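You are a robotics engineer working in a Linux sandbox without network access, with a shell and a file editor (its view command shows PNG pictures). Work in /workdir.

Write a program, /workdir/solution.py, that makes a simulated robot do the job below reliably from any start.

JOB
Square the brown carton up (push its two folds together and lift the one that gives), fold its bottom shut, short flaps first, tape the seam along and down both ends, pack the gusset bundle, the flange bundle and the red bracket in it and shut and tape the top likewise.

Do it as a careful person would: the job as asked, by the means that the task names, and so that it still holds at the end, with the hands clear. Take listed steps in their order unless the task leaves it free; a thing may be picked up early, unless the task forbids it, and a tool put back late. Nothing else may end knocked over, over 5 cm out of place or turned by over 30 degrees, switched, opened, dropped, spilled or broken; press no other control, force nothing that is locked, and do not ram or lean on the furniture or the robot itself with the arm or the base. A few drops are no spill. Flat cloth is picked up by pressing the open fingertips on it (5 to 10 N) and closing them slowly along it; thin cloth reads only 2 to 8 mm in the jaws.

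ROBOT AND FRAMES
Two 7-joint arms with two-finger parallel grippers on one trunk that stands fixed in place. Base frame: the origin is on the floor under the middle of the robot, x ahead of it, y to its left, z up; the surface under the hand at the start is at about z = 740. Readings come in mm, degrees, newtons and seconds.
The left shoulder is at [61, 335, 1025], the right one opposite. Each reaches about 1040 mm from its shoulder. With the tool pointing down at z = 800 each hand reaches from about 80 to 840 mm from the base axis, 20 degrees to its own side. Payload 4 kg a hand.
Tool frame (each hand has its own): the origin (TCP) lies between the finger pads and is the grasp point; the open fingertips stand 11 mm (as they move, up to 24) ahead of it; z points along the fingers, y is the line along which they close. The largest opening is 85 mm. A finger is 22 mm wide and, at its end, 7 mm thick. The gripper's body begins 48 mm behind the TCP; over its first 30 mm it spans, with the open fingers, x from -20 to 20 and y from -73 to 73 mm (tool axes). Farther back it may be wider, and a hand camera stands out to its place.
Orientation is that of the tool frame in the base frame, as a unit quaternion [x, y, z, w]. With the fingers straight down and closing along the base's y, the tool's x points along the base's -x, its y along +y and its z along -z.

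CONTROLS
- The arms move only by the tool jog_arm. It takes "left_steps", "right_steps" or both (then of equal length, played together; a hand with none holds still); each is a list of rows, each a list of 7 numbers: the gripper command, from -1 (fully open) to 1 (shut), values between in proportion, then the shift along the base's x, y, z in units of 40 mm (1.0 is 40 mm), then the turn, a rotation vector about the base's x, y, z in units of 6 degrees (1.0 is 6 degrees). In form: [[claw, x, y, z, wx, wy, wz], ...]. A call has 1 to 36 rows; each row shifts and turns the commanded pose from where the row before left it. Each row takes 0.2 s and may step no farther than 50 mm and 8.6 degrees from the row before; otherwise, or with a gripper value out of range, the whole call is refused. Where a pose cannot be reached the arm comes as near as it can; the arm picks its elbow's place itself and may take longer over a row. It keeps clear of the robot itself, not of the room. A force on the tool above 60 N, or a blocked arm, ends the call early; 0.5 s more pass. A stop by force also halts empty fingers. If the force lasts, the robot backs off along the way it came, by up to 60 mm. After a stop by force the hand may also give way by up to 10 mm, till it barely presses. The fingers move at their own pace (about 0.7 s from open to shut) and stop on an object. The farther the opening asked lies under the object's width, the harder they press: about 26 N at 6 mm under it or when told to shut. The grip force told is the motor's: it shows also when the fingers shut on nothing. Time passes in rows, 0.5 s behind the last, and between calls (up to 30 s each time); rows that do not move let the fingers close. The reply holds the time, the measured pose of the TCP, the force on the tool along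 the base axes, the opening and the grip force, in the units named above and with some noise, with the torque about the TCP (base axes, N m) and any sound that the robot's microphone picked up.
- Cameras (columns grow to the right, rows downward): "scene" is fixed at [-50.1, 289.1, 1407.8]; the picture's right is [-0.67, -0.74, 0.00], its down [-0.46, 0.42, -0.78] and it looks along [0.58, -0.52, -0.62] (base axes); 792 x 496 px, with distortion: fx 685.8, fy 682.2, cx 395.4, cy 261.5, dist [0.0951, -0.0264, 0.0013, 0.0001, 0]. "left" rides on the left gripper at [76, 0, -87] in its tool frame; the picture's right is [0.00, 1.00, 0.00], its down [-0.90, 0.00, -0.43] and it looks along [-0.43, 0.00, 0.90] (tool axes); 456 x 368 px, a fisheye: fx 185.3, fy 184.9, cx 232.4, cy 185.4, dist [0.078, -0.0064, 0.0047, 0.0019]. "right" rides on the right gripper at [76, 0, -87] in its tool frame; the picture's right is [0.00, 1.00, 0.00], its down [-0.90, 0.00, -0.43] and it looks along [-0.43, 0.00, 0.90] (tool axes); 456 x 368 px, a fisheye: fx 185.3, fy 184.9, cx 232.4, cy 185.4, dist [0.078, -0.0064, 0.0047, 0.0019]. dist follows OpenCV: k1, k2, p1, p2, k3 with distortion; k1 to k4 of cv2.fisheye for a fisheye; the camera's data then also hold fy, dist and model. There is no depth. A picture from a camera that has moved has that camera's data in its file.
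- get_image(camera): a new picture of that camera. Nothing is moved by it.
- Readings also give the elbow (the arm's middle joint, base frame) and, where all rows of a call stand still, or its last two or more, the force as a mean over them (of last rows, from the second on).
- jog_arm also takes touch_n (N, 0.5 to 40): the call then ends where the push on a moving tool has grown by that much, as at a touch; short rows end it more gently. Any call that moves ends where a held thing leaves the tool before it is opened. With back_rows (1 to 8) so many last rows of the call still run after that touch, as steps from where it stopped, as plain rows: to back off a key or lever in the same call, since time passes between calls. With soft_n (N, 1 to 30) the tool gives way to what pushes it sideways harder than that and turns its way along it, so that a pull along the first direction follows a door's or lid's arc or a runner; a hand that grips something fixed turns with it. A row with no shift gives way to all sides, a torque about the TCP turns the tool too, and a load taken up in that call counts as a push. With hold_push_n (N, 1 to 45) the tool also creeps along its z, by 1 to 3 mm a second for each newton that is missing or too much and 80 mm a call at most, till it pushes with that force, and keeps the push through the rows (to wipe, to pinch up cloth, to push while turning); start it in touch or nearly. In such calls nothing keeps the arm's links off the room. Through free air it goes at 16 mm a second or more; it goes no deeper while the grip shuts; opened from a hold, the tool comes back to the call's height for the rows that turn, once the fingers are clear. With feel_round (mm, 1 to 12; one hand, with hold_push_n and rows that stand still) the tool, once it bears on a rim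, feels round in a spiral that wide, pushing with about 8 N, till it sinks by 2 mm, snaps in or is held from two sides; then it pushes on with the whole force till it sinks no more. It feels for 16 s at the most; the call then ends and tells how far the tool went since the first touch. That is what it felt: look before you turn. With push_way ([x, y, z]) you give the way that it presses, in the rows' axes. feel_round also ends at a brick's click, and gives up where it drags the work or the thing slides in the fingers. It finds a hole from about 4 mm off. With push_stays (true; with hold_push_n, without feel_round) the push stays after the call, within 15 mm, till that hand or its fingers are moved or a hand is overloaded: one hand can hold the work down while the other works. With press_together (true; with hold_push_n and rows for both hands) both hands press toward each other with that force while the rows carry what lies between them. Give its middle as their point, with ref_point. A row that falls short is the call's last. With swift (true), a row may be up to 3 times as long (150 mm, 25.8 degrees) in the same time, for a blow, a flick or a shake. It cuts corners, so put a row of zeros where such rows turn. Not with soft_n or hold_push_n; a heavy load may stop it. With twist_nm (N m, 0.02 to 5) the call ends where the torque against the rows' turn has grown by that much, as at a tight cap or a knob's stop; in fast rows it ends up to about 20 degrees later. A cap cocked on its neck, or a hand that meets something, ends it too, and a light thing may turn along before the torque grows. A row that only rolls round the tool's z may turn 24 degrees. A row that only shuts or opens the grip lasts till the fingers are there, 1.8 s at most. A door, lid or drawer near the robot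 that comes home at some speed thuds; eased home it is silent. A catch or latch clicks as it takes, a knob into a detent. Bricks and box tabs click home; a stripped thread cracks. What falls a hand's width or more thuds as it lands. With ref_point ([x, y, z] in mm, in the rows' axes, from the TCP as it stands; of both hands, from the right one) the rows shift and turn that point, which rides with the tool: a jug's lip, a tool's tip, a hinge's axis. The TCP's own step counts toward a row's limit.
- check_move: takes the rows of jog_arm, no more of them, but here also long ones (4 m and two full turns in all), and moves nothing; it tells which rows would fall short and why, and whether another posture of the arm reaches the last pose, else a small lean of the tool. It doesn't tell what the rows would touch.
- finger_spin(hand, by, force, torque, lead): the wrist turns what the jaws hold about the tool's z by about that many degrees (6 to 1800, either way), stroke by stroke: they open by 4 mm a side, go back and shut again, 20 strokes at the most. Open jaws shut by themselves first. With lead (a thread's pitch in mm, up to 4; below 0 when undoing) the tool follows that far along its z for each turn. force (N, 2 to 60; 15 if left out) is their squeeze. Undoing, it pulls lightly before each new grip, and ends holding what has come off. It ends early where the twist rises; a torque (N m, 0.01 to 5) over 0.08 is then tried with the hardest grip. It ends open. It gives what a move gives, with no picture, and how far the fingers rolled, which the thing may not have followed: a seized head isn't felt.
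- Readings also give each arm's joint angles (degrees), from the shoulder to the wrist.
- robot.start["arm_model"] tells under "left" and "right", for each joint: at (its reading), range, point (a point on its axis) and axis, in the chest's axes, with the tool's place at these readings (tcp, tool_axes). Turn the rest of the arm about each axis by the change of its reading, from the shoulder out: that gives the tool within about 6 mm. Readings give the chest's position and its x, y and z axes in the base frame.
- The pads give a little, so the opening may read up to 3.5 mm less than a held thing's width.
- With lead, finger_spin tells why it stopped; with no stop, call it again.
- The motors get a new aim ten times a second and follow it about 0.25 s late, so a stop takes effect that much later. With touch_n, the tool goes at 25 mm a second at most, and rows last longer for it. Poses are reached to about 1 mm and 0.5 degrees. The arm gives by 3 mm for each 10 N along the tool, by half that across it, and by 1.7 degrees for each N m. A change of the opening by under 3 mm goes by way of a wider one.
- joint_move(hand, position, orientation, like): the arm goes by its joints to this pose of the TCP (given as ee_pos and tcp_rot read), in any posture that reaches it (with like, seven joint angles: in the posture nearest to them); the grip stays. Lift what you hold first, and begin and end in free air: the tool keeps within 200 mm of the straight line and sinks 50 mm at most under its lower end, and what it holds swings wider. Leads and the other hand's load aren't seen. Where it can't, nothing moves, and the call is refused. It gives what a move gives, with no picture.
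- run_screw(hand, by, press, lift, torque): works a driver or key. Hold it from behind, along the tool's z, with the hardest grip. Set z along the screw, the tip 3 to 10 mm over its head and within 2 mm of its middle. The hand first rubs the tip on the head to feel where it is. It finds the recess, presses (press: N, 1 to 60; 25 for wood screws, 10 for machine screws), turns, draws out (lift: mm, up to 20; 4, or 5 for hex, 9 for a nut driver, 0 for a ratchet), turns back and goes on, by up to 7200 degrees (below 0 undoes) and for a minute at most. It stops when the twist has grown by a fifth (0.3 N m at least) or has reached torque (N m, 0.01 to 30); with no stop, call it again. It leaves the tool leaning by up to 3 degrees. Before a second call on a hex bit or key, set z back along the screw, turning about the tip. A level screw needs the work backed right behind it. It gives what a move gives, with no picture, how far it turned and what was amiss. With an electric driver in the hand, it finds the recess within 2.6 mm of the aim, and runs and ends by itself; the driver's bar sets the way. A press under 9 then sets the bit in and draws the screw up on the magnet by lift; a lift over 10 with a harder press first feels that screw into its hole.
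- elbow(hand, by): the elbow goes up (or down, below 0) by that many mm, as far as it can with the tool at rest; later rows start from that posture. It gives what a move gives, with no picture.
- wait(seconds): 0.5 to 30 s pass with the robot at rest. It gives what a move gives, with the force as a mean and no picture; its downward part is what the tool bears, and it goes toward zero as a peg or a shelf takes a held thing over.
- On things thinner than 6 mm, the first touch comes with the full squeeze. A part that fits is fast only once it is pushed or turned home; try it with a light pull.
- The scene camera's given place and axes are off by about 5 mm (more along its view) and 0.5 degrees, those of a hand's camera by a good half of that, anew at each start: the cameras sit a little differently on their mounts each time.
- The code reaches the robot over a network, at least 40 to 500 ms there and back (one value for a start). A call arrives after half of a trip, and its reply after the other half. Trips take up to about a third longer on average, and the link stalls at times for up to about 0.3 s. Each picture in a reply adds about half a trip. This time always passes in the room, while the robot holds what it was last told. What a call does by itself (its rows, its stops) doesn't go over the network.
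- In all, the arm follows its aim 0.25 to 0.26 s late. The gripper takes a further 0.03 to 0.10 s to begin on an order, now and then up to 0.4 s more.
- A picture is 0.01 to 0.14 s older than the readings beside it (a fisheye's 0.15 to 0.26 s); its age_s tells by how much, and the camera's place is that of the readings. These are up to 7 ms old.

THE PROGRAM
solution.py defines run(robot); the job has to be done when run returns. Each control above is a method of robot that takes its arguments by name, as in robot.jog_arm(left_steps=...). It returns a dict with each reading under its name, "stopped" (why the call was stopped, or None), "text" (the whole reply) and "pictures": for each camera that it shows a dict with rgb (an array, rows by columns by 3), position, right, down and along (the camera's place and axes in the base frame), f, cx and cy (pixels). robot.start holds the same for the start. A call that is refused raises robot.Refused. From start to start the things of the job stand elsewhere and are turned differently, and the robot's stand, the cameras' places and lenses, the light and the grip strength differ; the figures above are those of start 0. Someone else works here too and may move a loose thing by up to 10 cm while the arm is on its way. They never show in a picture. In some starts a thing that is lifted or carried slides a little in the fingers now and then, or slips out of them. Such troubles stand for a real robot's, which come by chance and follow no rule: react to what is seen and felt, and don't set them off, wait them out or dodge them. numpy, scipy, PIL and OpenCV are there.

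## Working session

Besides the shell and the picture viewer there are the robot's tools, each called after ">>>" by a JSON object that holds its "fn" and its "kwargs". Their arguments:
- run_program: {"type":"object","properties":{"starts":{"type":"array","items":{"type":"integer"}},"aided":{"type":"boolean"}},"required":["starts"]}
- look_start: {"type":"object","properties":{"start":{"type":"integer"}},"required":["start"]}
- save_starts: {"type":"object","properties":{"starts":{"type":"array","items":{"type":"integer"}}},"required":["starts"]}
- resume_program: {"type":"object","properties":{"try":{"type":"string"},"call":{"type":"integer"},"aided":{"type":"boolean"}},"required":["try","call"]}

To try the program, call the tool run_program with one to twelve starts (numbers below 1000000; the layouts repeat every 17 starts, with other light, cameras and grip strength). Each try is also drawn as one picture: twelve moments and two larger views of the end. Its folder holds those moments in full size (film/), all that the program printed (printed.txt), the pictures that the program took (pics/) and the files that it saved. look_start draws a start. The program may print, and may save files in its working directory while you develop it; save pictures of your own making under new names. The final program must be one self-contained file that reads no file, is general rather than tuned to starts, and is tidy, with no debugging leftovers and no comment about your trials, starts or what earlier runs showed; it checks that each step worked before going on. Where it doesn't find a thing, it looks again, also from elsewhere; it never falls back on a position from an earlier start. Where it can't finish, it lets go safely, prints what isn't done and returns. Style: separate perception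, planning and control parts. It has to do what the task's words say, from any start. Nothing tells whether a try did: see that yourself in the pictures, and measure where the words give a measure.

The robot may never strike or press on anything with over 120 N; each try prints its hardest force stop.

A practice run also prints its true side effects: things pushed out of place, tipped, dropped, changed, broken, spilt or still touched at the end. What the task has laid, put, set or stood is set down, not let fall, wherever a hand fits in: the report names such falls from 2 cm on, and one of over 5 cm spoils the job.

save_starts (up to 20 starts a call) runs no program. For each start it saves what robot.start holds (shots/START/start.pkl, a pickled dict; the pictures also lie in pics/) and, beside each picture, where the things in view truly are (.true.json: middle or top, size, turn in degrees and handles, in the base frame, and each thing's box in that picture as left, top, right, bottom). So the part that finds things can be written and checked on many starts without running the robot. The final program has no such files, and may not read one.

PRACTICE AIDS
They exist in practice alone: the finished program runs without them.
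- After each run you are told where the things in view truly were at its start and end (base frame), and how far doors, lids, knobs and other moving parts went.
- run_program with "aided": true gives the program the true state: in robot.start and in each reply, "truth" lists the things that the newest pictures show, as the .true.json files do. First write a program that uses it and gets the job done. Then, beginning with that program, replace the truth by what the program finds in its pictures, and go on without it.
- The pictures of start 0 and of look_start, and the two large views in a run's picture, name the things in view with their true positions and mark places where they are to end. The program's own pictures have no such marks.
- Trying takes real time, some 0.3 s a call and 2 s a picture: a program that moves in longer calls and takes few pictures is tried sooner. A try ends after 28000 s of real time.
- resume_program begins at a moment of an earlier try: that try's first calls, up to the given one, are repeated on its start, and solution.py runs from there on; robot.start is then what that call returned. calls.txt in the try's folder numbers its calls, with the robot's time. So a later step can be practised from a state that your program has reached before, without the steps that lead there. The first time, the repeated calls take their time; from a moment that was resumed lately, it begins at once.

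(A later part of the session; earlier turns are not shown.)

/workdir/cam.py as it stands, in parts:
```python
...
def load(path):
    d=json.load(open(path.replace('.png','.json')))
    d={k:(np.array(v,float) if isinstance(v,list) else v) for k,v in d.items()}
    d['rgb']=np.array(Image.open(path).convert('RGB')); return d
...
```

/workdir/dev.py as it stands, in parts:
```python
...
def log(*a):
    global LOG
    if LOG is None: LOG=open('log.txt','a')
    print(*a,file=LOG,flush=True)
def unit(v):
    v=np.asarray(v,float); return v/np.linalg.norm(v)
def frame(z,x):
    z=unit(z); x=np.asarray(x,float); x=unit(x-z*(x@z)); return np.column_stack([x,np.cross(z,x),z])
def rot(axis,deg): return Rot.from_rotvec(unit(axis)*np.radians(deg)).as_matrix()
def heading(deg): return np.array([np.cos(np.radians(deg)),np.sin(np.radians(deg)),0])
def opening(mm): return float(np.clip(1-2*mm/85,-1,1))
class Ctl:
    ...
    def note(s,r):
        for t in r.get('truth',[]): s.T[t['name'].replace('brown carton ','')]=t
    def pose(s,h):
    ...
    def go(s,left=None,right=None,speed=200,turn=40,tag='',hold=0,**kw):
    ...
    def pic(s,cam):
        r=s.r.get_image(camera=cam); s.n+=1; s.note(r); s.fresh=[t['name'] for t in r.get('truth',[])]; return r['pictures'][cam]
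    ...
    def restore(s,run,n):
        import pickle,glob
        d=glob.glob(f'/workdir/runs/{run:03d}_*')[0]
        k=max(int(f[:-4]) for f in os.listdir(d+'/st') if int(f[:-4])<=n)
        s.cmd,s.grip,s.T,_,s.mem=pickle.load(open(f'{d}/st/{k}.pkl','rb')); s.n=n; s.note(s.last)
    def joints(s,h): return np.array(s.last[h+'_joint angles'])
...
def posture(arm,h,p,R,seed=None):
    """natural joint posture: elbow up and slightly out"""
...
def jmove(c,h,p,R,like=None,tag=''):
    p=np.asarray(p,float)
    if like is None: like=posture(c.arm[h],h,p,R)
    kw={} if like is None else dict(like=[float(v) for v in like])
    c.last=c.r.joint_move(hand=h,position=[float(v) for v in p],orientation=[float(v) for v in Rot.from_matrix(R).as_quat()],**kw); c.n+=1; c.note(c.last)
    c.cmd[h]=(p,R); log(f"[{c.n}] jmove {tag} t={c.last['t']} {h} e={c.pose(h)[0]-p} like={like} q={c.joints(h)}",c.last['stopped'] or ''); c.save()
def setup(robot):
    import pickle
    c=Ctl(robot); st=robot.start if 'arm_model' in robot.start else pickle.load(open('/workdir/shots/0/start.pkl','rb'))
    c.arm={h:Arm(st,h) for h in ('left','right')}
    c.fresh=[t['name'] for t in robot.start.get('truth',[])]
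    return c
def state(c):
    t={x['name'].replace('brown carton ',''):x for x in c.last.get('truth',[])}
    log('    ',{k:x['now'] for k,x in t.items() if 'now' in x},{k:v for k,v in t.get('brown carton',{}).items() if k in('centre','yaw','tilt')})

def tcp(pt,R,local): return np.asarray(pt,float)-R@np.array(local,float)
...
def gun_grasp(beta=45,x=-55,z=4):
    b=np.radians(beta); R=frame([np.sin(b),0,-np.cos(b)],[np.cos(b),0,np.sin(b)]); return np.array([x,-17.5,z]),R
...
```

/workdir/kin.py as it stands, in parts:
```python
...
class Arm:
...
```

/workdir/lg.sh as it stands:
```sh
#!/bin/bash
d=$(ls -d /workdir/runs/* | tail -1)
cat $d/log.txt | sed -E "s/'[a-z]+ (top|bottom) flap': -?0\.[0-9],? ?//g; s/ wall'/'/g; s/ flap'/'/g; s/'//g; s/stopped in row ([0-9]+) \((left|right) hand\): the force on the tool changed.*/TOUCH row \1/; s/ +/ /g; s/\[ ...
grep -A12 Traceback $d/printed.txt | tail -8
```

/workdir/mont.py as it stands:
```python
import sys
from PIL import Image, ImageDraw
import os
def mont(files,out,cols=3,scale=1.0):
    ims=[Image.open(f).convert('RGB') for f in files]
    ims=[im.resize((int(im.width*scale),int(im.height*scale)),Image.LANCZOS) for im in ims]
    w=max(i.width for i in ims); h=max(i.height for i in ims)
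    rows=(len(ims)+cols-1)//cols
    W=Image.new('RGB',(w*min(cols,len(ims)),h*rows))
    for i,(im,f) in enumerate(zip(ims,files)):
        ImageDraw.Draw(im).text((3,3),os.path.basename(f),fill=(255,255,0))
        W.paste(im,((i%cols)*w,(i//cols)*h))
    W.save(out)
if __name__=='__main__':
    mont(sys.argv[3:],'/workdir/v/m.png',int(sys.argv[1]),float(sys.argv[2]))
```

View /workdir/v/m.png

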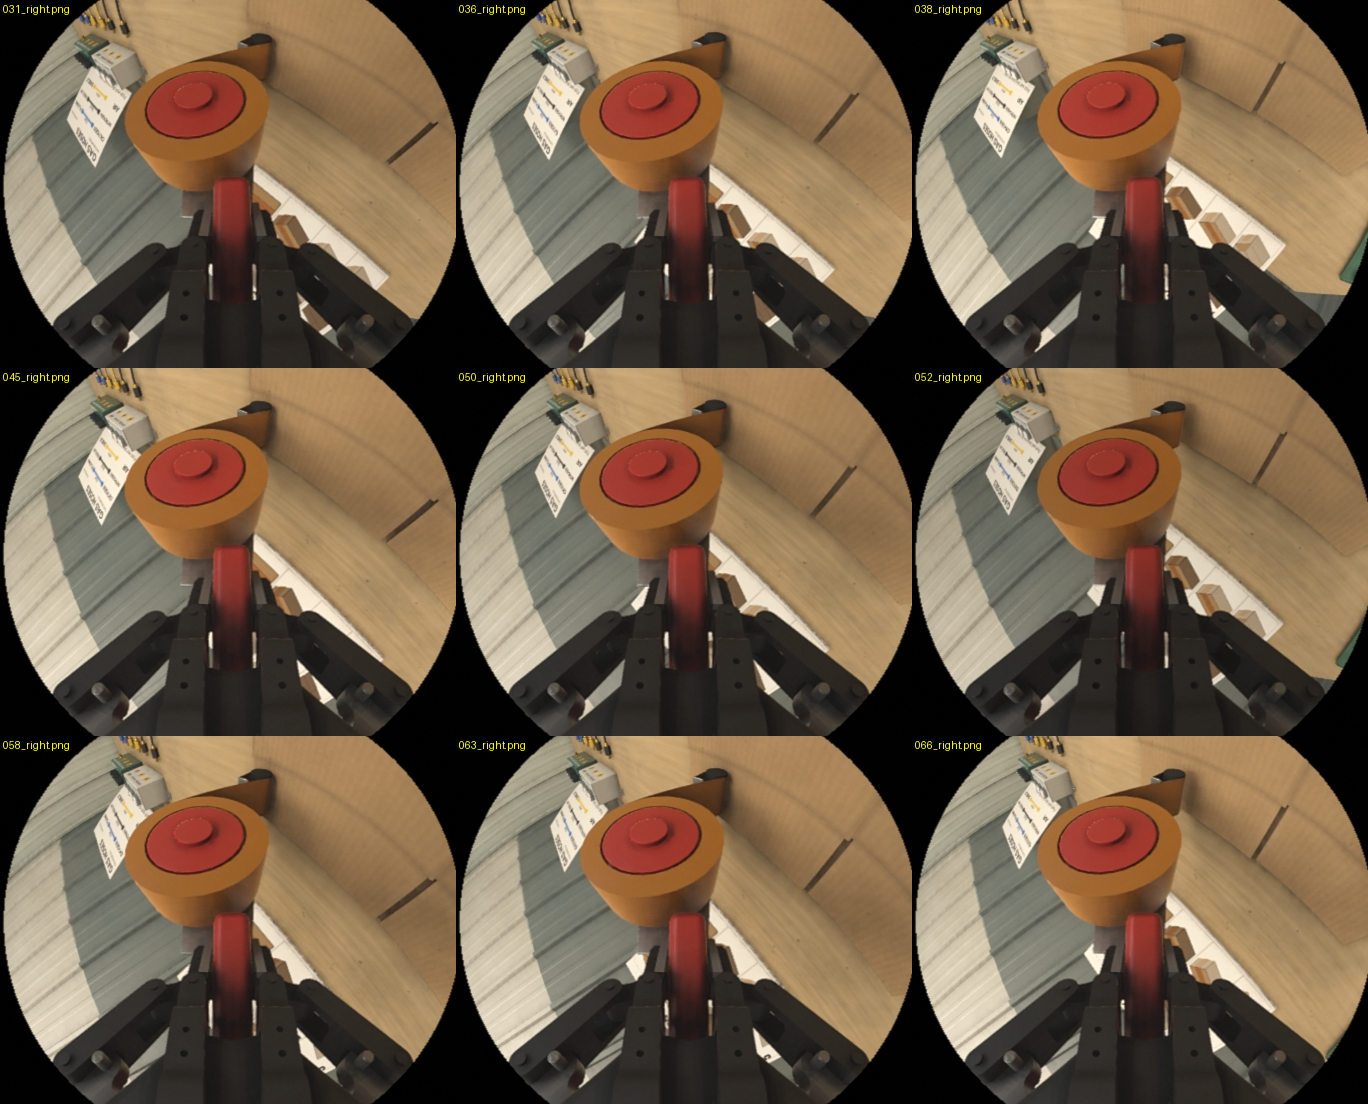

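```bash
cd /workdir; cat > lay.py <<'E'
import sys,pickle,json,glob; sys.path.insert(0,'/workdir')
from dev import *
def layout(s):
    T={}
    for f in glob.glob(f'/workdir/shots/{s}/pics/*.true.json'):
        for t in json.load(open(f))['things']: T[t['name'].replace('brown carton ','')]=t
    return T
def arms(s=0):
    st=pickle.load(open(f'/workdir/shots/{s}/start.pkl','rb')); return {h:Arm(st,h) for h in ('left','right')}
E
python3 - <<'E'
from lay import *
for s in range(17):
    T=layout(s); A=arms(s); g=T.get('red tape gun'); b=T.get('inside'); L=T.get('carton leaflet'); tr=T.get('green goods tray')
    msg=f"{s} sh={A['right'].pt[1]} box={b and (b['top'][:2],b['yaw'])} leaf={L and (L['centre'][:2],L['yaw'])} tray={tr and (tr['centre'][:2],tr['yaw'])}"
    if g:
        o=np.array(g['centre']); Rg=rot(Z,g['yaw']); G=gun_grasp(78,-115,4); p=o+Rg@G[0]; R=Rg@G[1]; w=p-R[:,2]*309.5
        msg+=f" gun={g['centre'][:2]},{g['yaw']} d={np.linalg.norm(w-A['right'].pt[1]):.0f} q={posture(A['right'],'right',p,R)}"
    print(msg.replace('.0','').replace('  ',' '))
print(layout(9)['red tape gun'], layout(9)['carton leaflet'])
E
```

```text
0 sh=[ 56.9 -334.4 1024.7] box=([423, -212], -69) leaf=([795, -274], -86) tray=([588, 76], -97)
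1 sh=[ 61.8 -335.1 1024.9] box=([324, -200], -97) leaf=None tray=([406, 8], -89) gun=[452, -542],-12 d=233 q=None
2 sh=[ 57.2 -334.5 1024.7] box=([368, -142], -89) leaf=None tray=([563, 174], 133) gun=[526, -538],-27 d=209 q=None
3 sh=[ 62.6 -334.8 1024.7] box=([369, -118], -112) leaf=([699, -200], -88) tray=([490, 102], 91) gun=[470, -516],-5 d=248 q=[ -95.9  90.4  -2.5 143.5 -101.4  80.8 -125.1]
4 sh=[ 56.3 -334.1 1024.8] box=([386, -187], -66) leaf=([800, -234], -96) tray=([464, 171], -60) gun=[476, -529],-8 d=243 q=[-101.8  93.3 -10.  144.4 -106.6  74.8 -119.9]
5 sh=[ 57.6 -334.8 1024.7] box=([451, -157], -108) leaf=None tray=([491, 158], 137)
6 sh=[ 56.2 -333.9 1024.9] box=([374, -194], -99) leaf=None tray=([485, 102], 147)
7 sh=[ 59.4 -335.2 1024.7] box=([455, -97], -66) leaf=None tray=([599, 189], -106)
8 sh=[ 62.3 -334.9 1024.8] box=([459, -226], -95) leaf=None tray=([521, 125], -172) gun=[498, -612],10 d=413 q=[-126.8  99.4 -59.1 111.3 -10.7  21.2 128.1]
9 sh=[ 60.4 -335.5 1025. ] box=([395, -109], -110) leaf=None tray=([424, 215], -141)
10 sh=[ 57.7 -335.1 1024.8] box=([417, -104], -76) leaf=([754, -243], -85) tray=([567, 133], 86) gun=[450, -487],13 d=323 q=[ -92.2  77.2  0.9 129.8 -81.3  73.1 -152.6]
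11 sh=[ 57.7 -334.8 1024.9] box=([491, -170], -83) leaf=([805, -285], -101) tray=([541, 117], -3) gun=[469, -629],17 d=472 q=[-115.8  84.6 -41.6  99.6 -37.6  46.4 148.9]
12 sh=[ 58. -335. 1024.9] box=([325, -121], -75) leaf=([733, -210], -110) tray=([534, 156], 96) gun=[484, -625],1 d=367 q=[-135.  105.1 -60.3 120.2  -1.3  8.5 122.3]
13 sh=[ 62.6 -334.6 1024.8] box=([372, -178], -90) leaf=None tray=([461, 115], -138) gun=[482, -628],21 d=497 q=[-111.5  84.6 -41.5  94.2 -35.  50.7 144.8]
14 sh=[ 59.6 -335.4 1024.8] box=([448, -134], -75) leaf=([836, -70], -83) tray=([465, 207], -87) gun=[482, -471],-6 d=217 q=None
15 sh=[ 62.6 -334.6 1025.1] box=([398, -180], -90) leaf=None tray=([485, 114], -56) gun=[480, -595],0 d=335 q=[ -95.8  76.8  -6.9 127.3 -93.9  71.2 -155.2]
16 sh=[ 57.9 -334.7 1024.9] box=([356, -152], -109) leaf=([732, -151], -95) tray=([585, 192], 90) gun=[482, -547],-14 d=228 q=NoneTraceback (most recent call last):
  File "<stdin>", line 9, in <module>
KeyError: 'red tape gun'
```

```bash
cd /workdir; cat > st.py <<'E'
from dev import *
def square(c):
    b=c.T['inside']; cx=heading(b['yaw']); cy=np.cross(Z,cx); o=np.array(b['top'],float)+42*cy; o[2]=740
    W=lambda x,y,z:o+cx*x+cy*y+Z*z
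    g=opening(30); RL=frame(-Z,-cx); RR=frame(-Z,cx); Lc=[-11,0,23]; Rc=[-11,0,14]
    jmove(c,'left',tcp(W(-125,0,150),RL,Lc),RL)
    jmove(c,'right',tcp(W(275,0,150),RR,Rc),RR)
    c.go(left=(tcp(W(-120,0,25),RL,Lc),RL,g),right=(tcp(W(270,0,35),RR,Rc),RR,g),hold=3)
    c.go(left=(tcp(W(-118,0,1.5),RL,Lc),),right=(tcp(W(268,0,10.5),RR,Rc),),speed=50,hold=2)
    def L(pre,lean): R=rot(cy,-lean)@RL; return (tcp(W(-110+pre,0,1.5+22*np.sin(np.radians(lean))),R,Lc),R)
    def Rr(a,pre,lean,dz=0):
        t=np.radians(a); R=rot(cy,-lean)@RR; p=W(110+150*np.cos(t),0,5+150*np.sin(t)+dz); d=unit(p-W(-110,0,5))
        return (tcp(p-d*pre,R,Rc),R)
    c.go(left=L(18,0),right=Rr(2,13,0),speed=25,hold=2,tag='press'); state(c)
    c.go(left=[L(18,0),L(12,0),L(8,0)],right=[Rr(6,13,0),Rr(10,9,0),Rr(20,5,0)],speed=40,hold=2,tag='lift'); state(c)
    for a,ll,rl in [(30,5,5),(45,10,15),(60,15,25),(75,20,30),(90,30,35),(100,35,40),(115,40,45),(130,50,50)]:
        c.go(left=L(3,ll),right=Rr(a,0,rl),speed=60,hold=2,tag=f'a={a}'); state(c)
    p,R=c.cmd['right']
    c.go(right=(p+(Z+cx*.3)*48,),speed=30,hold=2); state(c)
    c.go(right=(p+Z*100,),left=(c.cmd['left'][0]+Z*100-cx*30,)); c.pic('scene'); state(c)
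def tube(c):
    """centre of the four walls, long axis (left to right)"""
    w={k:np.array(c.T[k+' wall']['centre']) for k in('left','right','back')}
    f=np.array(c.T['brown carton']['centre'])
    return (w['left']+w['right'])/2,unit(w['right']-w['left']),unit(w['back']-f)
def side_hand(h,o,cx,roll,tilt,half):
    """hand pressing an end wall; roll 0: camera up, 90: camera away from the robot"""
    s=1 if h=='right' else -1
    up=rot(-cx,roll)@Z; t=np.radians(tilt)
    R=frame(-s*cx*np.cos(t)-up*np.sin(t),up)
    return tcp(o+s*cx*half,R,[0,0,20+11*abs(np.tan(t))]),R
E
cat > solution.py <<'E'
import sys; sys.path.insert(0,'/workdir')
from st import *
def run(robot):
    c=setup(robot)
    square(c)
    o,cx,up=tube(c); log(o,cx,up)
    cx=heading(c.T['brown carton']['yaw']); g=opening(55)
    def both(o,cx,roll,tilt,half): return {h:(*side_hand(h,o,cx,roll,tilt,half),g) for h in('left','right')}
    for h in('left','right'): jmove(c,h,*side_hand(h,o+Z*60,cx,0,30,150))
    c.go(**both(o,cx,0,30,125),hold=3,tag='beside'); c.pic('scene')
    c.go(**both(o,cx,0,30,110),speed=30,hold=3,tag='touch'); state(c)
    c.go(**both(o,cx,0,30,105),speed=30,hold=3,tag='squeeze'); state(c)
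    c.go(**both(o+Z*30,cx,0,25,105),speed=60,hold=3,tag='lift'); c.pic('scene'); state(c)
    o2=np.array([450,-140,900.]); cx2=-Y
    c.go(**both(o2,cx2,0,10,105),speed=60,turn=20,hold=3,tag='carry'); state(c)
    for r in (30,60,90):
        c.go(**both(o2,cx2,r,0,105),speed=60,turn=30,hold=3,tag=f'roll {r}'); c.pic('scene'); state(c)
    o2[2]=868
    c.go(**both(o2,cx2,90,0,105),speed=40,hold=3,tag='down'); state(c)
    o2[2]=861
    c.go(**both(o2,cx2,90,0,105),speed=20,hold=3,tag='down'); state(c)
    c.go(**both(o2,cx2,90,0,135),speed=40,hold=3,tag='off'); c.pic('scene'); state(c)
    log(c.joints('left'),c.joints('right'))
    for k,v in c.T.items():
        if 'wall' in k or 'flap' in k: log(k,v['centre'],v['pivot'],v['axis'],v['now'])
E
```

```text
(no output)
```

>>> {"fn": "run_program", "kwargs": {"starts": [10], "aided": true}}

```text
start 10: the program crashed; ended at 54 s after 17 calls; force stops 0; side effects: none; picture: runs/015_start10/film.png
truly, at the start (base frame, mm): brown carton middle [458.0, -94.0, 742.0], turned -76.0 degrees; gusset bundle middle [661.0, 126.0, 754.0], turned 86.0 degrees; brown carton inside top [417.0, -104.0, 818.0], turned -76.0 degrees; flange bundle middle [567.0, 133.0, 757.0], turned 86.0 degrees; red bracket middle [472.0, 140.0, 763.0], turned 86.0 degrees; brown carton back wall middle [494.0, -240.0, 751.0], turned to 178.0 degrees (shut 90.0, open 0.0); brown carton back bottom flap middle [410.0, -260.0, 751.0], turned to 0.0 degrees (shut 90.0, open 0.0); green goods tray middle [567.0, 133.0, 745.0], turned 86.0 degrees; brown carton back top flap middle [577.0, -219.0, 751.0], turned to 0.0 degrees (shut 90.0, open 0.0); brown carton front bottom flap middle [374.0, -115.0, 742.0],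 turned to 0.0 degrees (shut 90.0, open 0.0); carton leaflet middle [754.0, -243.0, 873.0], turned -85.0 degrees; brown carton left wall middle [449.0, -60.0, 748.0], turned to 2.0 degrees (shut 90.0, open 0.0); brown carton front top flap middle [542.0, -74.0, 742.0], turned to 0.0 degrees (shut 90.0, open 0.0); brown carton left bottom flap middle [369.0, -80.0, 748.0], turned to 0.0 degrees (shut 90.0, open 0.0); red tape gun middle [450.0, -487.0, 769.0], turned 13.0 degrees; brown carton left top flap middle [530.0, -40.0, 748.0], turned to 0.0 degrees (shut 90.0, open 0.0)
truly, at the end (base frame, mm): brown carton middle [464.0, -115.0, 742.0], turned -76.0 degrees; gusset bundle middle [661.0, 126.0, 754.0], turned 86.0 degrees; brown carton inside top [423.0, -125.0, 818.0], turned -76.0 degrees; flange bundle middle [567.0, 133.0, 757.0], turned 86.0 degrees; red bracket middle [472.0, 140.0, 763.0], turned 86.0 degrees; brown carton back wall middle [469.0, -137.0, 894.0], turned to 98.7 degrees (shut 90.0, open 0.0); brown carton left wall middle [439.0, -17.0, 818.0], turned to 81.3 degrees (shut 90.0, open 0.0); brown carton back bottom flap middle [385.0, -158.0, 894.0], turned to 0.0 degrees (shut 90.0, open 0.0); brown carton back top flap middle [553.0, -115.0, 894.0], turned to 0.0 degrees (shut 90.0, open 0.0); brown carton left bottom flap middle [359.0, -38.0, 818.0], turned to 0.0 degrees (shut 90.0, open 0.0); brown carton left top flap middle [519.0, 3.0, 818.0], turned to 0.0 degrees (shut 90.0, open 0.0); green goods tray middle [567.0, 133.0, 745.0], turned 86.0 degrees; brown carton right bottom flap middle [414.0, -254.0, 817.0], turned to -0.0 degrees (shut 90.0, open 0.0); brown carton front bottom flap middle [380.0, -136.0, 742.0],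 turned to 0.1 degrees (shut 90.0, open 0.0); brown carton front top flap middle [547.0, -93.0, 742.0], turned to 0.1 degrees (shut 90.0, open 0.0); carton leaflet middle [754.0, -243.0, 873.0], turned -85.0 degrees
truly, parts that move: brown carton back wall turns from 90 (shut) to 0 (open) degrees: 178 at the start, 45 to 178 on the way, 98.7 at the end; brown carton back bottom flap turns from 90 (shut) to 0 (open) degrees: 0 at the start, 0 to 0 on the way, 0 at the end; brown carton back top flap turns from 90 (shut) to 0 (open) degrees: 0 at the start, 0 to 0 on the way, 0 at the end; brown carton front bottom flap turns from 90 (shut) to 0 (open) degrees: 0 at the start, 0 to 0.1 on the way, 0.1 at the end; brown carton left wall turns from 90 (shut) to 0 (open) degrees: 2 at the start, 2 to 135 on the way, 81.3 at the end; brown carton front top flap turns from 90 (shut) to 0 (open) degrees: 0 at the start, 0 to 0.1 on the way, 0.1 at the end; brown carton left bottom flap turns from 90 (shut) to 0 (open) degrees: 0 at the start, 0 to 0 on the way, 0 at the end; brown carton left top flap turns from 90 (shut) to 0 (open) degrees: 0 at the start, 0 to 0 on the way, 0 at the end
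Traceback (most recent call last):
  File "solution.py", line 6, in run
    o,cx,up=tube(c); log(o,cx,up)
            ~~~~^^^
  File "/workdir/st.py", line 23, in tube
    w={k:np.array(c.T[k+' wall']['centre']) for k in('left','right','back')}
                  ~~~^^^^^^^^^^^
KeyError: 'right wall'
```

```bash
cd /workdir; ./lg.sh 290 | tail -52; python3 mont.py 3 0.58 $(ls $(ls -d runs/* | tail -1)/pics/*scene.png | tail -9)
```

```text
[1] jmove t=15.5 left e=[0.4 -0.1 0.5] like=[41.9 28.8 5.1 94.2 -2.9 57.2 -139.8] q=[43. 28.9 6.8 93.9 -3.9 57.5 -138.9] 
[2] jmove t=27.6 right e=[-0.3 0.5 -0.1] like=[-12.8 30.5 -11.4 94.1 6.9 56.1 -77. ] q=[-11.5 30.3 -9.3 94.2 5.4 56.1 -75.5] 
[3] t=29.6 | l p=[425.2 31.8 787.8] e=[-0.9 -1.5 -0.2] er=0.2 F=[0.2 -1. 0.3] M=[0.01, 0.01, 0.0] op=30.2 gf=0.0 | r p=[525.1 -365.6 789. ] e=[-0.6 0.9 0. ] er=0.2 F=[-0.6 0.2 -0.5] M=[0.02, 0.0, 0.02] op=29.8 gf=0.0 
[4] t=31.2 | l p=[426.8 30.8 765.1] e=[0.3 -0.5 0.6] er=0.2 F=[-0.1 0.3 0.4] M=[0.01, -0.01, 0.02] op=30.2 gf=0.0 | r p=[524.3 -364.6 764. ] e=[-0.9 -0. -0.5] er=0.2 F=[0. -0.2 0.5] M=[0.0, 0.01, -0.01] op=29.8 gf=0.0 
[5] press t=33.4 | l p=[429.2 21. 764.3] e=[-3.6 14.9 -0.2] er=1.7 F=[-7.7 22.8 9.3] M=[0.37, 0.12, -0.25] op=30.2 gf=0.5 | r p=[522.7 -358.2 766.2] e=[2.6 -14.1 2.1] er=1.4 F=[4.4 -19.7 1. ] M=[-0.33, 0.01, 0.17] op=29.8 gf=0.0 
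 {left: 2.8, back: 177.3, } {centre: [458.0, -96.0, 742.0], yaw: -76.0, tilt: 0}
[6] lift t=36.0 | l p=[428.9 22.2 764.1] e=[-1.5 6.4 -0.4] er=0.7 F=[-4.4 9.1 2. ] M=[0.13, 0.11, -0.09] op=30.2 gf=0.2 | r p=[521.1 -350.4 809.7] e=[1.2 -7.2 0.1] er=0.9 F=[2.1 -9.9 0.8] M=[-0.21, -0.05, 0.08] op=29.8 gf=0.1 
 {left: 19.8, back: 160.2, } {centre: [458.0, -96.0, 742.0], yaw: -76.0, tilt: 0}
[7] a=30 t=37.6 | l p=[427.9 26.5 764.2] e=[-0.8 3.9 -1.2] er=0.7 F=[-1. 6.1 -0.1] M=[0.14, 0.0, -0.05] op=30.2 gf=0.2 | r p=[518. -340.6 835.3] e=[-0.1 -4.5 0.4] er=0.3 F=[1.2 -6. 0.1] M=[-0.1, 0.0, -0.03] op=29.8 gf=0.1 
 {left: 24.4, back: 155.6, } {centre: [457.0, -93.0, 747.0], yaw: -76.0, tilt: 2}
[8] a=45 t=39.4 | l p=[427.7 26.9 765.3] e=[-0.6 2.5 -0.8] er=0.4 F=[-1.3 3.1 -0.9] M=[0.09, 0.03, -0.04] op=30.2 gf=0.5 | r p=[512. -311.8 868. ] e=[0.3 -1.5 0.6] er=0.4 F=[0.1 -3.5 1. ] M=[-0.04, -0.05, -0.02] op=29.8 gf=0.2 
 {left: 46.1, back: 133.9, } {centre: [458.0, -95.0, 744.0], yaw: -76.0, tilt: 1}
[9] a=60 t=41.2 | l p=[427.5 28.9 765.7] e=[-0.4 2.8 -0.9] er=0.7 F=[-1.3 2.8 -1.7] M=[0.08, 0.03, -0.04] op=30.2 gf=0.0 | r p=[504.6 -278.5 892.9] e=[1.1 -1.2 0.7] er=0.3 F=[0.3 -3.2 2.3] M=[-0.07, -0.03, 0.04] op=29.8 gf=0.3 
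 {left: 61.7, back: 118.3, } {centre: [459.0, -94.0, 745.0], yaw: -76.0, tilt: 1}
[10] a=75 t=43.0 | l p=[427.4 29.4 766.9] e=[-0.1 1.8 0. ] er=0.3 F=[-1.4 3.1 -0.6] M=[0.08, 0.0, -0.04] op=30.2 gf=0.4 | r p=[493.1 -241.6 908.9] e=[-1.3 -0.9 1.4] er=0.2 F=[0.3 -2.7 4.5] M=[-0.06, -0.03, 0.01] op=29.8 gf=0.3 
 {left: 78.5, back: 101.5, } {centre: [458.0, -96.0, 746.0], yaw: -77.0, tilt: 2}
[11] a=90 t=44.9 | l p=[426.2 31.3 766.7] e=[-0.6 0.9 -0.2] er=0.2 F=[-0.3 0.2 -1.3] M=[0.03, 0.0, -0.01] op=30.2 gf=0.1 | r p=[483.6 -202.3 911.9] e=[-1. -0.8 -0.9] er=0.2 F=[0. -1.2 2.3] M=[-0.01, -0.05, 0.01] op=29.8 gf=0.2 
 {left: 95.1, back: 84.9, } {centre: [458.0, -97.0, 748.0], yaw: -76.0, tilt: 3}
[12] a=100 t=46.5 | l p=[426.8 32.4 766.5] e=[0.3 0.9 -0.1] er=0.1 F=[0.5 0.1 -1. ] M=[0.02, 0.0, 0.04] op=30.2 gf=0.0 | r p=[477.9 -175.9 909.4] e=[-0. -1.2 -1.1] er=0.3 F=[0.9 -0.5 1. ] M=[0.0, -0.02, 0.01] op=29.8 gf=0.0 
 {left: 105.3, back: 74.7, } {centre: [458.0, -97.0, 748.0], yaw: -76.0, tilt: 3}
[13] a=115 t=48.2 | l p=[425.4 34.6 766.9] e=[-0.9 2.1 0.7] er=0.8 F=[-1.4 3.8 -1.2] M=[-0.51, -0.18, -0.02] op=30.2 gf=0.1 | r p=[468.9 -141.2 897.3] e=[0.4 -4.2 -1.3] er=0.4 F=[0.6 -4.3 1.7] M=[-0.14, -0.06, -0.06] op=29.8 gf=0.1 
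 {left: 128.6, back: 51.4, } {centre: [464.0, -120.0, 754.0], yaw: -76.0, tilt: 6}
[14] a=130 t=50.0 | l p=[425.1 36.7 763.2] e=[-0.8 2.8 -1.5] er=1.3 F=[-0.8 6.5 -6.8] M=[-0.84, -0.25, 0.0] op=30.2 gf=0.0 | r p=[462.3 -109.7 886.5] e=[2.1 -6.2 9.2] er=1.4 F=[1.3 -9.3 22.2] M=[-0.53, -0.03, 0.0] op=29.8 gf=0.7 
 {left: 135.0, back: 45.0, } {centre: [464.0, -114.0, 753.0], yaw: -76.0, tilt: 6}
[15] t=52.8 | r p=[462.6 -118.5 923.6] e=[-1. -1.1 -1.7] er=0.2 F=[0.4 0.1 0.2] M=[0.03, -0.01, -0.01] op=29.8 gf=0.0 
 {back: 98.4, left: 81.6, } {centre: [464.0, -115.0, 742.0], yaw: -76.0, tilt: 0}
[16] t=54.2 | l p=[417.2 63.7 863.2] e=[-1.4 0.7 -1.5] er=0.1 F=[0.4 -1. 0. ] M=[0.04, 0.01, -0.02] op=30.2 gf=0.1 | r p=[459.4 -104.4 975.2] e=[-0.8 -0.9 -2.1] er=0.2 F=[0.8 0.3 0.3] M=[-0.01, 0.0, -0.01] op=29.8 gf=0.0 
 {back: 98.7, left: 81.3, } {centre: [464.0, -115.0, 742.0], yaw: -76.0, tilt: 0}
  File "solution.py", line 6, in run
    o,cx,up=tube(c); log(o,cx,up)
            ~~~~^^^
  File "/workdir/st.py", line 23, in tube
    w={k:np.array(c.T[k+' wall']['centre']) for k in('left','right','back')}
                  ~~~^^^^^^^^^^^
KeyError: 'right wall'
```

View /workdir/v/m.png

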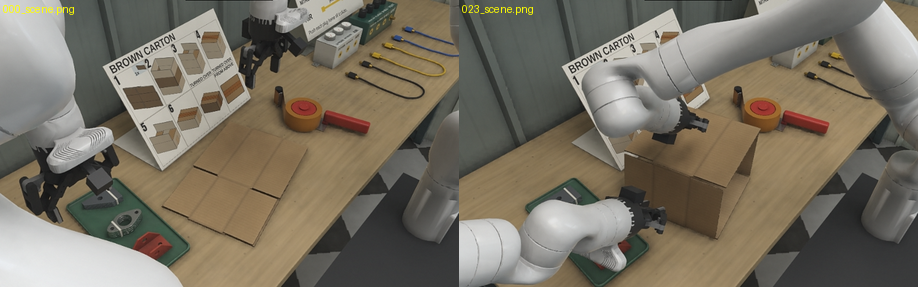

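```bash
cd /workdir; python3 - <<'E'
s=open('solution.py').read()
s=s.replace("    square(c)\n    o,cx,up=tube(c); log(o,cx,up)\n","    c.restore(15,17); c.pic('scene')\n    o=(np.array(c.T['brown carton']['centre'])+c.T['back wall']['centre'])/2\n")
open('solution.py','w').write(s)
E
```

```text
(no output)
```

>>> {"fn": "resume_program", "kwargs": {"try": "015_start10", "call": 17, "aided": true}}

```text
start 10: the program ran to its end; ended at 103 s after 20 calls; force stops 0; side effects: pc carton back is still touched; picture: runs/016_start10/film.png
truly, at the start (base frame, mm): brown carton middle [458.0, -94.0, 742.0], turned -76.0 degrees; gusset bundle middle [661.0, 126.0, 754.0], turned 86.0 degrees; brown carton inside top [417.0, -104.0, 818.0], turned -76.0 degrees; flange bundle middle [567.0, 133.0, 757.0], turned 86.0 degrees; red bracket middle [472.0, 140.0, 763.0], turned 86.0 degrees; brown carton back wall middle [494.0, -240.0, 751.0], turned to 178.0 degrees (shut 90.0, open 0.0); brown carton back bottom flap middle [410.0, -260.0, 751.0], turned to 0.0 degrees (shut 90.0, open 0.0); green goods tray middle [567.0, 133.0, 745.0], turned 86.0 degrees; brown carton back top flap middle [577.0, -219.0, 751.0], turned to 0.0 degrees (shut 90.0, open 0.0); brown carton front bottom flap middle [374.0, -115.0, 742.0], turned to 0.0 degrees (shut 90.0, open 0.0); carton leaflet middle [754.0, -243.0, 873.0], turned -85.0 degrees; brown carton left wall middle [449.0, -60.0, 748.0], turned to 2.0 degrees (shut 90.0, open 0.0); brown carton front top flap middle [542.0, -74.0, 742.0], turned to 0.0 degrees (shut 90.0, open 0.0); brown carton left bottom flap middle [369.0, -80.0, 748.0], turned to 0.0 degrees (shut 90.0, open 0.0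); red tape gun middle [450.0, -487.0, 769.0], turned 13.0 degrees; brown carton left top flap middle [530.0, -40.0, 748.0], turned to 0.0 degrees (shut 90.0, open 0.0)
truly, at the end (base frame, mm): brown carton middle [408.0, -49.0, 742.0], turned -79.0 degrees; gusset bundle middle [663.0, 131.0, 754.0], turned 83.0 degrees; brown carton inside top [367.0, -57.0, 819.0], turned -79.0 degrees; flange bundle middle [568.0, 142.0, 757.0], turned 83.0 degrees; red bracket middle [474.0, 153.0, 763.0], turned 84.0 degrees; brown carton left top flap middle [480.0, 11.0, 781.0], turned to 1.6 degrees (shut 90.0, open 0.0); brown carton left wall middle [399.0, -4.0, 782.0], turned to 29.4 degrees (shut 90.0, open 0.0); brown carton right wall middle [441.0, -222.0, 779.0], turned to 29.4 degrees (shut 90.0, open 0.0); brown carton back wall middle [433.0, -178.0, 819.0], turned to 150.6 degrees (shut 90.0, open 0.0); brown carton front top flap middle [493.0, -33.0, 742.0], turned to 0.0 degrees (shut 90.0, open 0.0); brown carton right bottom flap middle [360.0, -238.0, 779.0], turned to -0.0 degrees (shut 90.0, open 0.0); brown carton right top flap middle [522.0, -207.0, 779.0], turned to -0.0 degrees (shut 90.0, open 0.0); brown carton back bottom flap middle [348.0, -194.0, 819.0], turned to -0.0 degrees (shut 90.0, open 0.0); brown carton back top flap middle [517.0, -161.0, 819.0], turned to 0.6 degrees (shut 90.0, open 0.0); brown carton left bottom flap middle [318.0, -20.0, 782.0], turned to 0.0 degrees (shut 90.0, open 0.0); brown carton front bottom flap middle [323.0, -65.0, 743.0], turned to 1.1 degrees (shut 90.0, open 0.0)
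truly, parts that move: brown carton back wall turns from 90 (shut) to 0 (open) degrees: 178 at the start, 45 to 178 on the way, 150.6 at the end; brown carton back bottom flap turns from 90 (shut) to 0 (open) degrees: 0 at the start, 0 to 0 on the way, -0 at the end; brown carton back top flap turns from 90 (shut) to 0 (open) degrees: 0 at the start, 0 to 0.6 on the way, 0.6 at the end; brown carton front bottom flap turns from 90 (shut) to 0 (open) degrees: 0 at the start, 0 to 1.2 on the way, 1.1 at the end; brown carton left wall turns from 90 (shut) to 0 (open) degrees: 2 at the start, 2 to 135 on the way, 29.4 at the end; brown carton front top flap turns from 90 (shut) to 0 (open) degrees: 0 at the start, 0 to 0.1 on the way, 0 at the end; brown carton left bottom flap turns from 90 (shut) to 0 (open) degrees: 0 at the start, 0 to 0 on the way, 0 at the end; brown carton left top flap turns from 90 (shut) to 0 (open) degrees: 0 at the start, 0 to 1.9 on the way, 1.6 at the end
```

```bash
cd /workdir; ./lg.sh 290 | tail -52; python3 mont.py 3 0.58 $(ls $(ls -d runs/* | tail -1)/pics/*scene.png | tail -6)
```

```text
[19] jmove t=66.2 left e=[0.3 0. 0.1] like=[-39.7 69.9 -73.4 132.8 -28.5 -12.5 107.8] q=[-39.2 68.6 -72.2 132.8 -22. -11.7 100.9] 
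[20] jmove t=80.6 right e=[-0.1 -0.3 -0.2] like=[-33.1 55.8 -17.2 81.3 -33.3 84. 138.4] q=[-34.3 56.3 -19.4 81.1 -31.9 83.5 137. ] 
[21] beside t=82.3 | l p=[431. 18.1 832.3] e=[0.3 0.7 1.1] er=0.1 F=[1. 0.3 0.2] M=[0.0, 0.01, 0.01] op=55.3 gf=0.1 | r p=[501.1 -268. 831.7] e=[-1.2 1.4 0.5] er=0.1 F=[0.2 -0.2 0. ] M=[0.0, 0.05, -0.01] op=54.9 gf=0.1 
[23] touch t=84.3 | l p=[434.1 3.2 831. ] e=[-0.3 0.3 -0.2] er=0.1 F=[-0.1 0.1 -0.5] M=[-0.01, -0.01, 0.0] op=55.3 gf=0.0 | r p=[498.3 -254.5 831.2] e=[-0.3 0.4 0. ] er=0.1 F=[0.7 0.9 0.6] M=[-0.01, 0.01, 0.01] op=54.9 gf=0.0 
 {left: 25.4, left top: 1.3, back: 154.6, front bottom: 1.1} {centre: [409.0, -58.0, 742.0], yaw: -78.0, tilt: 0}
[24] squeeze t=85.7 | l p=[435.5 -1.9 831. ] e=[-0.1 0.1 -0.2] er=0.1 F=[0. -0.7 0. ] M=[0.0, 0.0, 0.0] op=55.3 gf=0.0 | r p=[497.4 -250.1 831.2] e=[-0. -0.1 0. ] er=0.1 F=[-0.6 -0.1 1.3] M=[-0.02, -0.02, 0.01] op=54.9 gf=0.0 
 {left: 25.4, left top: 1.3, back: 154.6, front bottom: 1.1} {centre: [409.0, -58.0, 742.0], yaw: -78.0, tilt: 0}
[25] lift t=87.5 | l p=[435.9 -2. 858. ] e=[0.3 0. -0.6] er=0.1 F=[-0.3 -0.2 0.5] M=[0.05, 0.0, 0.01] op=55.3 gf=0.0 | r p=[497.9 -250.4 858.3] e=[0.5 -0.4 -0.3] er=0.3 F=[0.3 0.2 0. ] M=[-0.02, 0.01, 0.02] op=54.9 gf=0.0 
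 {left: 38.0, left top: 1.3, back: 142.0, front bottom: 1.1} {centre: [409.0, -59.0, 742.0], yaw: -79.0, tilt: 0}
[27] carry t=90.0 | l p=[450.7 -13.3 903.3] e=[0.7 0.1 -0.5] er=0.1 F=[0.5 0.1 -0.3] M=[0.01, 0.02, -0.04] op=55.3 gf=0.1 | r p=[450.7 -267.3 904. ] e=[0.7 -0.7 0.2] er=0.2 F=[0.7 0.1 -0.4] M=[0.0, 0.0, -0.01] op=54.9 gf=0.0 
 {back: 140.6, left top: 1.3, left: 39.4, front bottom: 1.1} {centre: [409.0, -59.0, 742.0], yaw: -79.0, tilt: 0}
[28] roll 30 t=92.5 | l p=[450.1 -15.1 900.4] e=[0.1 -0.1 0.4] er=0.1 F=[-0.5 -0.2 0.4] M=[-0.02, 0.0, 0.0] op=55.3 gf=0.0 | r p=[450.2 -264.9 899.4] e=[0.2 0.1 -0.6] er=0.2 F=[0.4 0.4 1. ] M=[0.0, 0.02, 0.04] op=54.9 gf=0.0 
 {back: 140.6, left top: 1.3, left: 39.4, front bottom: 1.1} {centre: [409.0, -59.0, 742.0], yaw: -79.0, tilt: 0}
[30] roll 60 t=94.8 | l p=[449.8 -15.2 899.9] e=[-0.2 -0.2 -0.1] er=0.2 F=[0.6 -1.1 0.2] M=[0.01, -0.02, 0.03] op=55.3 gf=0.1 | r p=[450.2 -265.1 899.7] e=[0.2 -0.1 -0.3] er=0.2 F=[-0.8 -0.1 0.9] M=[-0.01, -0.02, -0.01] op=54.9 gf=0.0 
 {back: 140.6, left top: 1.3, left: 39.4, front bottom: 1.1} {centre: [409.0, -59.0, 742.0], yaw: -79.0, tilt: 0}
[32] roll 90 t=97.2 | l p=[450.6 -15.6 900.3] e=[0.6 -0.6 0.3] er=0.2 F=[-1. 0. -0.5] M=[-0.02, 0.01, -0.03] op=55.3 gf=0.0 | r p=[450. -264.7 900.1] e=[0. 0.3 0.1] er=0.3 F=[-0.6 0.8 0.1] M=[-0.01, 0.02, 0.02] op=54.9 gf=0.0 
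 {back: 140.6, left top: 1.3, left: 39.4, front bottom: 1.1} {centre: [409.0, -59.0, 742.0], yaw: -79.0, tilt: 0}
[34] down t=99.3 | l p=[449.7 -15. 868.4] e=[-0.3 0. 0.4] er=0.2 F=[0.1 -0.5 0.4] M=[0.03, 0.03, 0.01] op=55.3 gf=0.1 | r p=[450.1 -270.4 869.5] e=[0.1 -5.4 1.5] er=1.2 F=[-1.3 -9.1 7.4] M=[-0.52, 0.05, 0.07] op=54.5 gf=0.0 
 {left top: 1.9, left: 32.7, back: 147.3, front bottom: 1.1} {centre: [408.0, -55.0, 742.0], yaw: -79.0, tilt: 0}
[35] down t=100.9 | l p=[449.5 -14.9 860.9] e=[-0.5 0.1 -0.1] er=0.2 F=[-0.1 0. 0.3] M=[0.0, 0.03, 0.02] op=55.3 gf=0.1 | r p=[450.3 -269.1 861.3] e=[0.3 -4.1 0.3] er=0.8 F=[-1. -7.2 3.6] M=[-0.37, 0.04, 0.05] op=55.1 gf=0.0 
 {left top: 1.6, left: 29.0, back: 151.0, front bottom: 1.1} {centre: [408.0, -49.0, 742.0], yaw: -79.0, tilt: 0}
[36] off t=102.9 | l p=[449.6 14.4 861.4] e=[-0.4 -0.6 0.4] er=0.2 F=[0.2 0.4 0.3] M=[-0.03, 0.01, -0.01] op=55.3 gf=0.1 | r p=[450.5 -295.1 861.9] e=[0.5 -0.1 0.9] er=0.3 F=[-0.1 -0.6 -0.3] M=[0.01, 0.01, 0.0] op=55.1 gf=0.1 
 {left top: 1.6, left: 29.4, back: 150.6, front bottom: 1.1} {centre: [408.0, -49.0, 742.0], yaw: -79.0, tilt: 0}
[-39.1 95.2 -60.2 110.2 -43.7 28.9 63.4] [-38.8 70.7 -5.4 94.7 -53. 94.8 75.3]
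back wall [433.0, -178.0, 819.0] [453.0, -286.0, 817.0] [-0.98, -0.19, 0.0] 150.6
back bottom flap [348.0, -194.0, 819.0] [385.0, -187.0, 819.0] [0.19, -0.98, 0.0] -0.0
back top flap [517.0, -161.0, 819.0] [480.0, -168.0, 819.0] [-0.19, 0.98, 0.0] 0.6
front bottom flap [323.0, -65.0, 743.0] [361.0, -58.0, 742.0] [-0.19, 0.98, 0.0] 1.1
left wall [399.0, -4.0, 782.0] [412.0, -70.0, 818.0] [-0.98, -0.19, 0.0] 29.4
front top flap [493.0, -33.0, 742.0] [455.0, -40.0, 742.0] [0.19, -0.98, 0.0] 0.0
left bottom flap [318.0, -20.0, 782.0] [356.0, -13.0, 782.0] [0.16, -0.86, 0.49] 0.0
left top flap [480.0, 11.0, 781.0] [443.0, 4.0, 782.0] [-0.16, 0.86, -0.49] 1.6
right bottom flap [360.0, -238.0, 779.0] [398.0, -231.0, 779.0] [-0.16, 0.86, -0.49] -0.0
```

View /workdir/v/m.png

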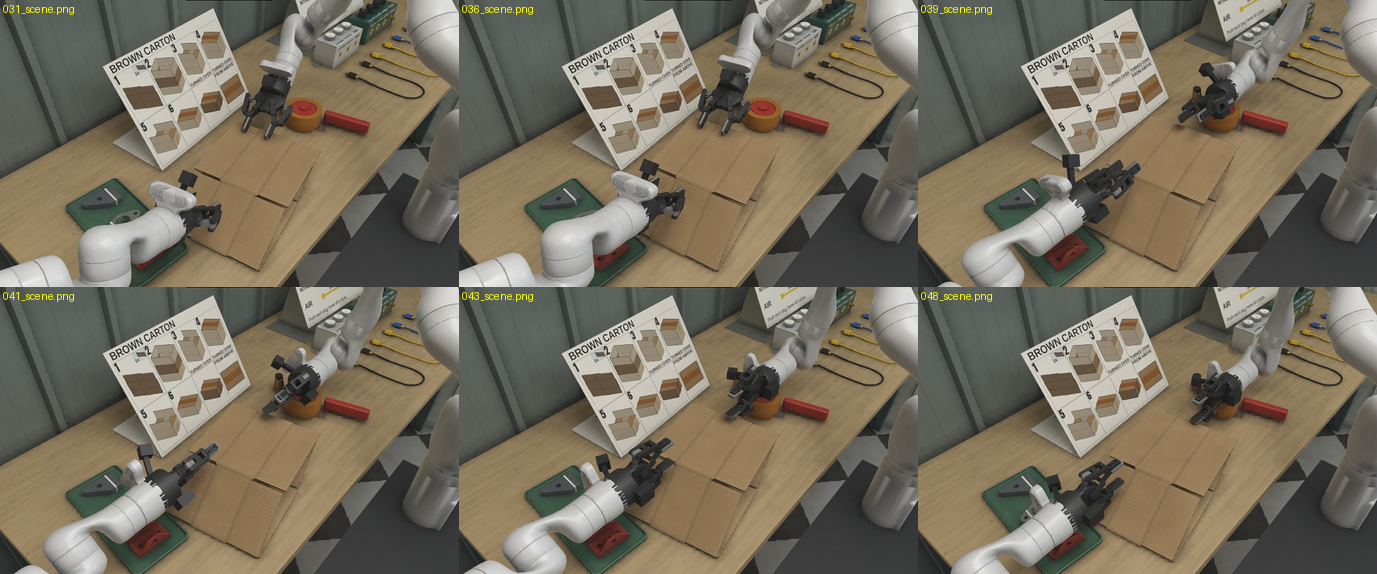

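```bash
cd /workdir; python3 - <<'E'
s=open('st.py').read()
s=s[:s.index('def tube')]+'''def side_hand(h,o,cx,roll,tilt,half):
    """hand pressing an end wall; roll 0: camera down, 90: camera toward the robot, -90: away; tilt>0: back of the hand away from the camera side"""
    s=1 if h=='right' else -1
    up=rot(-cx,roll)@Z; t=np.radians(tilt)
    R=frame(-s*cx*np.cos(t)-up*np.sin(t),-up)
    e=11*np.sign(tilt)
    return tcp(o+s*cx*half+up*e,R,[-e,0,21]),R
def both(o,cx,roll,tilt,half,g=55): return {h:(*side_hand(h,np.array(o,float),cx,roll,tilt,half),opening(g)) for h in('left','right')}
def parts(c,*keys):
    for k,v in c.T.items():
        if any(q in k for q in keys) and 'pivot' in v: log(k,v['centre'],v['pivot'],v['axis'],v['now'])
'''
open('st.py','w').write(s)
E
cat > solution.py <<'E'
import sys; sys.path.insert(0,'/workdir')
from st import *
def run(robot):
    c=setup(robot); c.restore(15,17); c.pic('scene')
    o=(np.array(c.T['brown carton']['centre'])+c.T['back wall']['centre'])/2
    cx=heading(c.T['brown carton']['yaw']); o=o-Z*8
    c.go(right=both(o+Z*150,cx,0,45,150)['right'],speed=150)
    c.go(**both(o,cx,0,45,140),speed=100,hold=1)
    c.go(**both(o,cx,0,45,120),hold=3,tag='beside'); c.pic('scene')
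    c.go(**both(o,cx,0,45,110),speed=30,hold=3,tag='touch'); state(c)
    c.go(**both(o,cx,0,45,105),speed=30,hold=3,tag='squeeze'); state(c)
    c.go(**both(o+Z*30,cx,0,40,105),speed=60,hold=3,tag='lift'); c.pic('scene'); state(c)
    o2=np.array([450,-140,900.]); cx2=-Y
    c.go(**both(o2,cx2,0,20,105),speed=60,turn=20,hold=3,tag='carry'); state(c)
    for r,t in ((30,10),(60,1),(90,1)):
        c.go(**both(o2,cx2,r,t,105),speed=60,turn=30,hold=3,tag=f'roll {r}'); c.pic('scene'); state(c); log(c.joints('left'),c.joints('right'))
    o2[2]=868
    c.go(**both(o2,cx2,90,1,105),speed=40,hold=3,tag='down'); state(c)
    o2[2]=861
    c.go(**both(o2,cx2,90,1,105),speed=20,hold=3,tag='down'); state(c)
    c.go(**both(o2,cx2,90,1,135),speed=40,hold=3,tag='off'); c.pic('scene'); state(c)
    log(c.joints('left'),c.joints('right'))
    parts(c,'wall','flap')
E
```

```text
(no output)
```

>>> {"fn": "resume_program", "kwargs": {"try": "015_start10", "call": 17, "aided": true}}

```text
start 10: the program ran to its end; ended at 82 s after 20 calls; force stops 0; side effects: none; picture: runs/017_start10/film.png
truly, at the start (base frame, mm): brown carton middle [458.0, -94.0, 742.0], turned -76.0 degrees; gusset bundle middle [661.0, 126.0, 754.0], turned 86.0 degrees; brown carton inside top [417.0, -104.0, 818.0], turned -76.0 degrees; flange bundle middle [567.0, 133.0, 757.0], turned 86.0 degrees; red bracket middle [472.0, 140.0, 763.0], turned 86.0 degrees; brown carton back wall middle [494.0, -240.0, 751.0], turned to 178.0 degrees (shut 90.0, open 0.0); brown carton back bottom flap middle [410.0, -260.0, 751.0], turned to 0.0 degrees (shut 90.0, open 0.0); green goods tray middle [567.0, 133.0, 745.0], turned 86.0 degrees; brown carton back top flap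 middle [577.0, -219.0, 751.0], turned to 0.0 degrees (shut 90.0, open 0.0); brown carton front bottom flap middle [374.0, -115.0, 742.0], turned to 0.0 degrees (shut 90.0, open 0.0); carton leaflet middle [754.0, -243.0, 873.0], turned -85.0 degrees; brown carton left wall middle [449.0, -60.0, 748.0], turned to 2.0 degrees (shut 90.0, open 0.0); brown carton front top flap middle [542.0, -74.0, 742.0], turned to 0.0 degrees (shut 90.0, open 0.0); brown carton left bottom flap middle [369.0, -80.0, 748.0], turned to 0.0 degrees (shut 90.0, open 0.0); red tape gun middle [450.0, -487.0, 769.0], turned 13.0 degrees; brown carton left top flap middle [530.0, -40.0, 748.0], turned to 0.0 degrees (shut 90.0, open 0.0)
truly, at the end (base frame, mm): brown carton middle [380.0, -138.0, 864.0], turned -89.0 degrees; gusset bundle middle [661.0, 126.0, 754.0], turned 86.0 degrees; brown carton inside top [457.0, -137.0, 906.0], turned -89.0 degrees; flange bundle middle [567.0, 133.0, 757.0], turned 86.0 degrees; red bracket middle [472.0, 140.0, 763.0], turned 86.0 degrees; brown carton left wall middle [456.0, -28.0, 864.0], turned to 88.1 degrees (shut 90.0, open 0.0); brown carton right wall middle [459.0, -252.0, 864.0], turned to 88.1 degrees (shut 90.0, open 0.0); brown carton right top flap middle [458.0, -252.0, 782.0], turned to -0.0 degrees (shut 90.0, open 0.0); brown carton left top flap middle [456.0, -28.0, 782.0], turned to 0.0 degrees (shut 90.0, open 0.0); brown carton left bottom flap middle [456.0, -28.0, 946.0], turned to 0.0 degrees (shut 90.0, open 0.0); brown carton right bottom flap middle [458.0, -252.0, 946.0], turned to -0.0 degrees (shut 90.0, open 0.0); brown carton back wall middle [534.0, -141.0, 864.0], turned to 91.9 degrees (shut 90.0, open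 0.0); brown carton front top flap middle [382.0, -138.0, 778.0], turned to 1.7 degrees (shut 90.0, open 0.0); brown carton front bottom flap middle [380.0, -138.0, 950.0], turned to 0.1 degrees (shut 90.0, open 0.0); brown carton back top flap middle [534.0, -141.0, 778.0], turned to -0.3 degrees (shut 90.0, open 0.0); brown carton back bottom flap middle [534.0, -141.0, 950.0], turned to 0.0 degrees (shut 90.0, open 0.0)
truly, parts that move: brown carton back wall turns from 90 (shut) to 0 (open) degrees: 178 at the start, 91.3 to 178 on the way, 91.9 at the end; brown carton back bottom flap turns from 90 (shut) to 0 (open) degrees: 0 at the start, 0 to 0 on the way, 0 at the end; brown carton back top flap turns from 90 (shut) to 0 (open) degrees: 0 at the start, -0.3 to 0 on the way, -0.3 at the end; brown carton front bottom flap turns from 90 (shut) to 0 (open) degrees: 0 at the start, 0 to 0.1 on the way, 0.1 at the end; brown carton left wall turns from 90 (shut) to 0 (open) degrees: 2 at the start, 2 to 88.7 on the way, 88.1 at the end; brown carton front top flap turns from 90 (shut) to 0 (open) degrees: 0 at the start, 0 to 1.7 on the way, 1.7 at the end; brown carton left bottom flap turns from 90 (shut) to 0 (open) degrees: 0 at the start, 0 to 0 on the way, 0 at the end; brown carton left top flap turns from 90 (shut) to 0 (open) degrees: 0 at the start, 0 to 0 on the way, 0 at the end
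```

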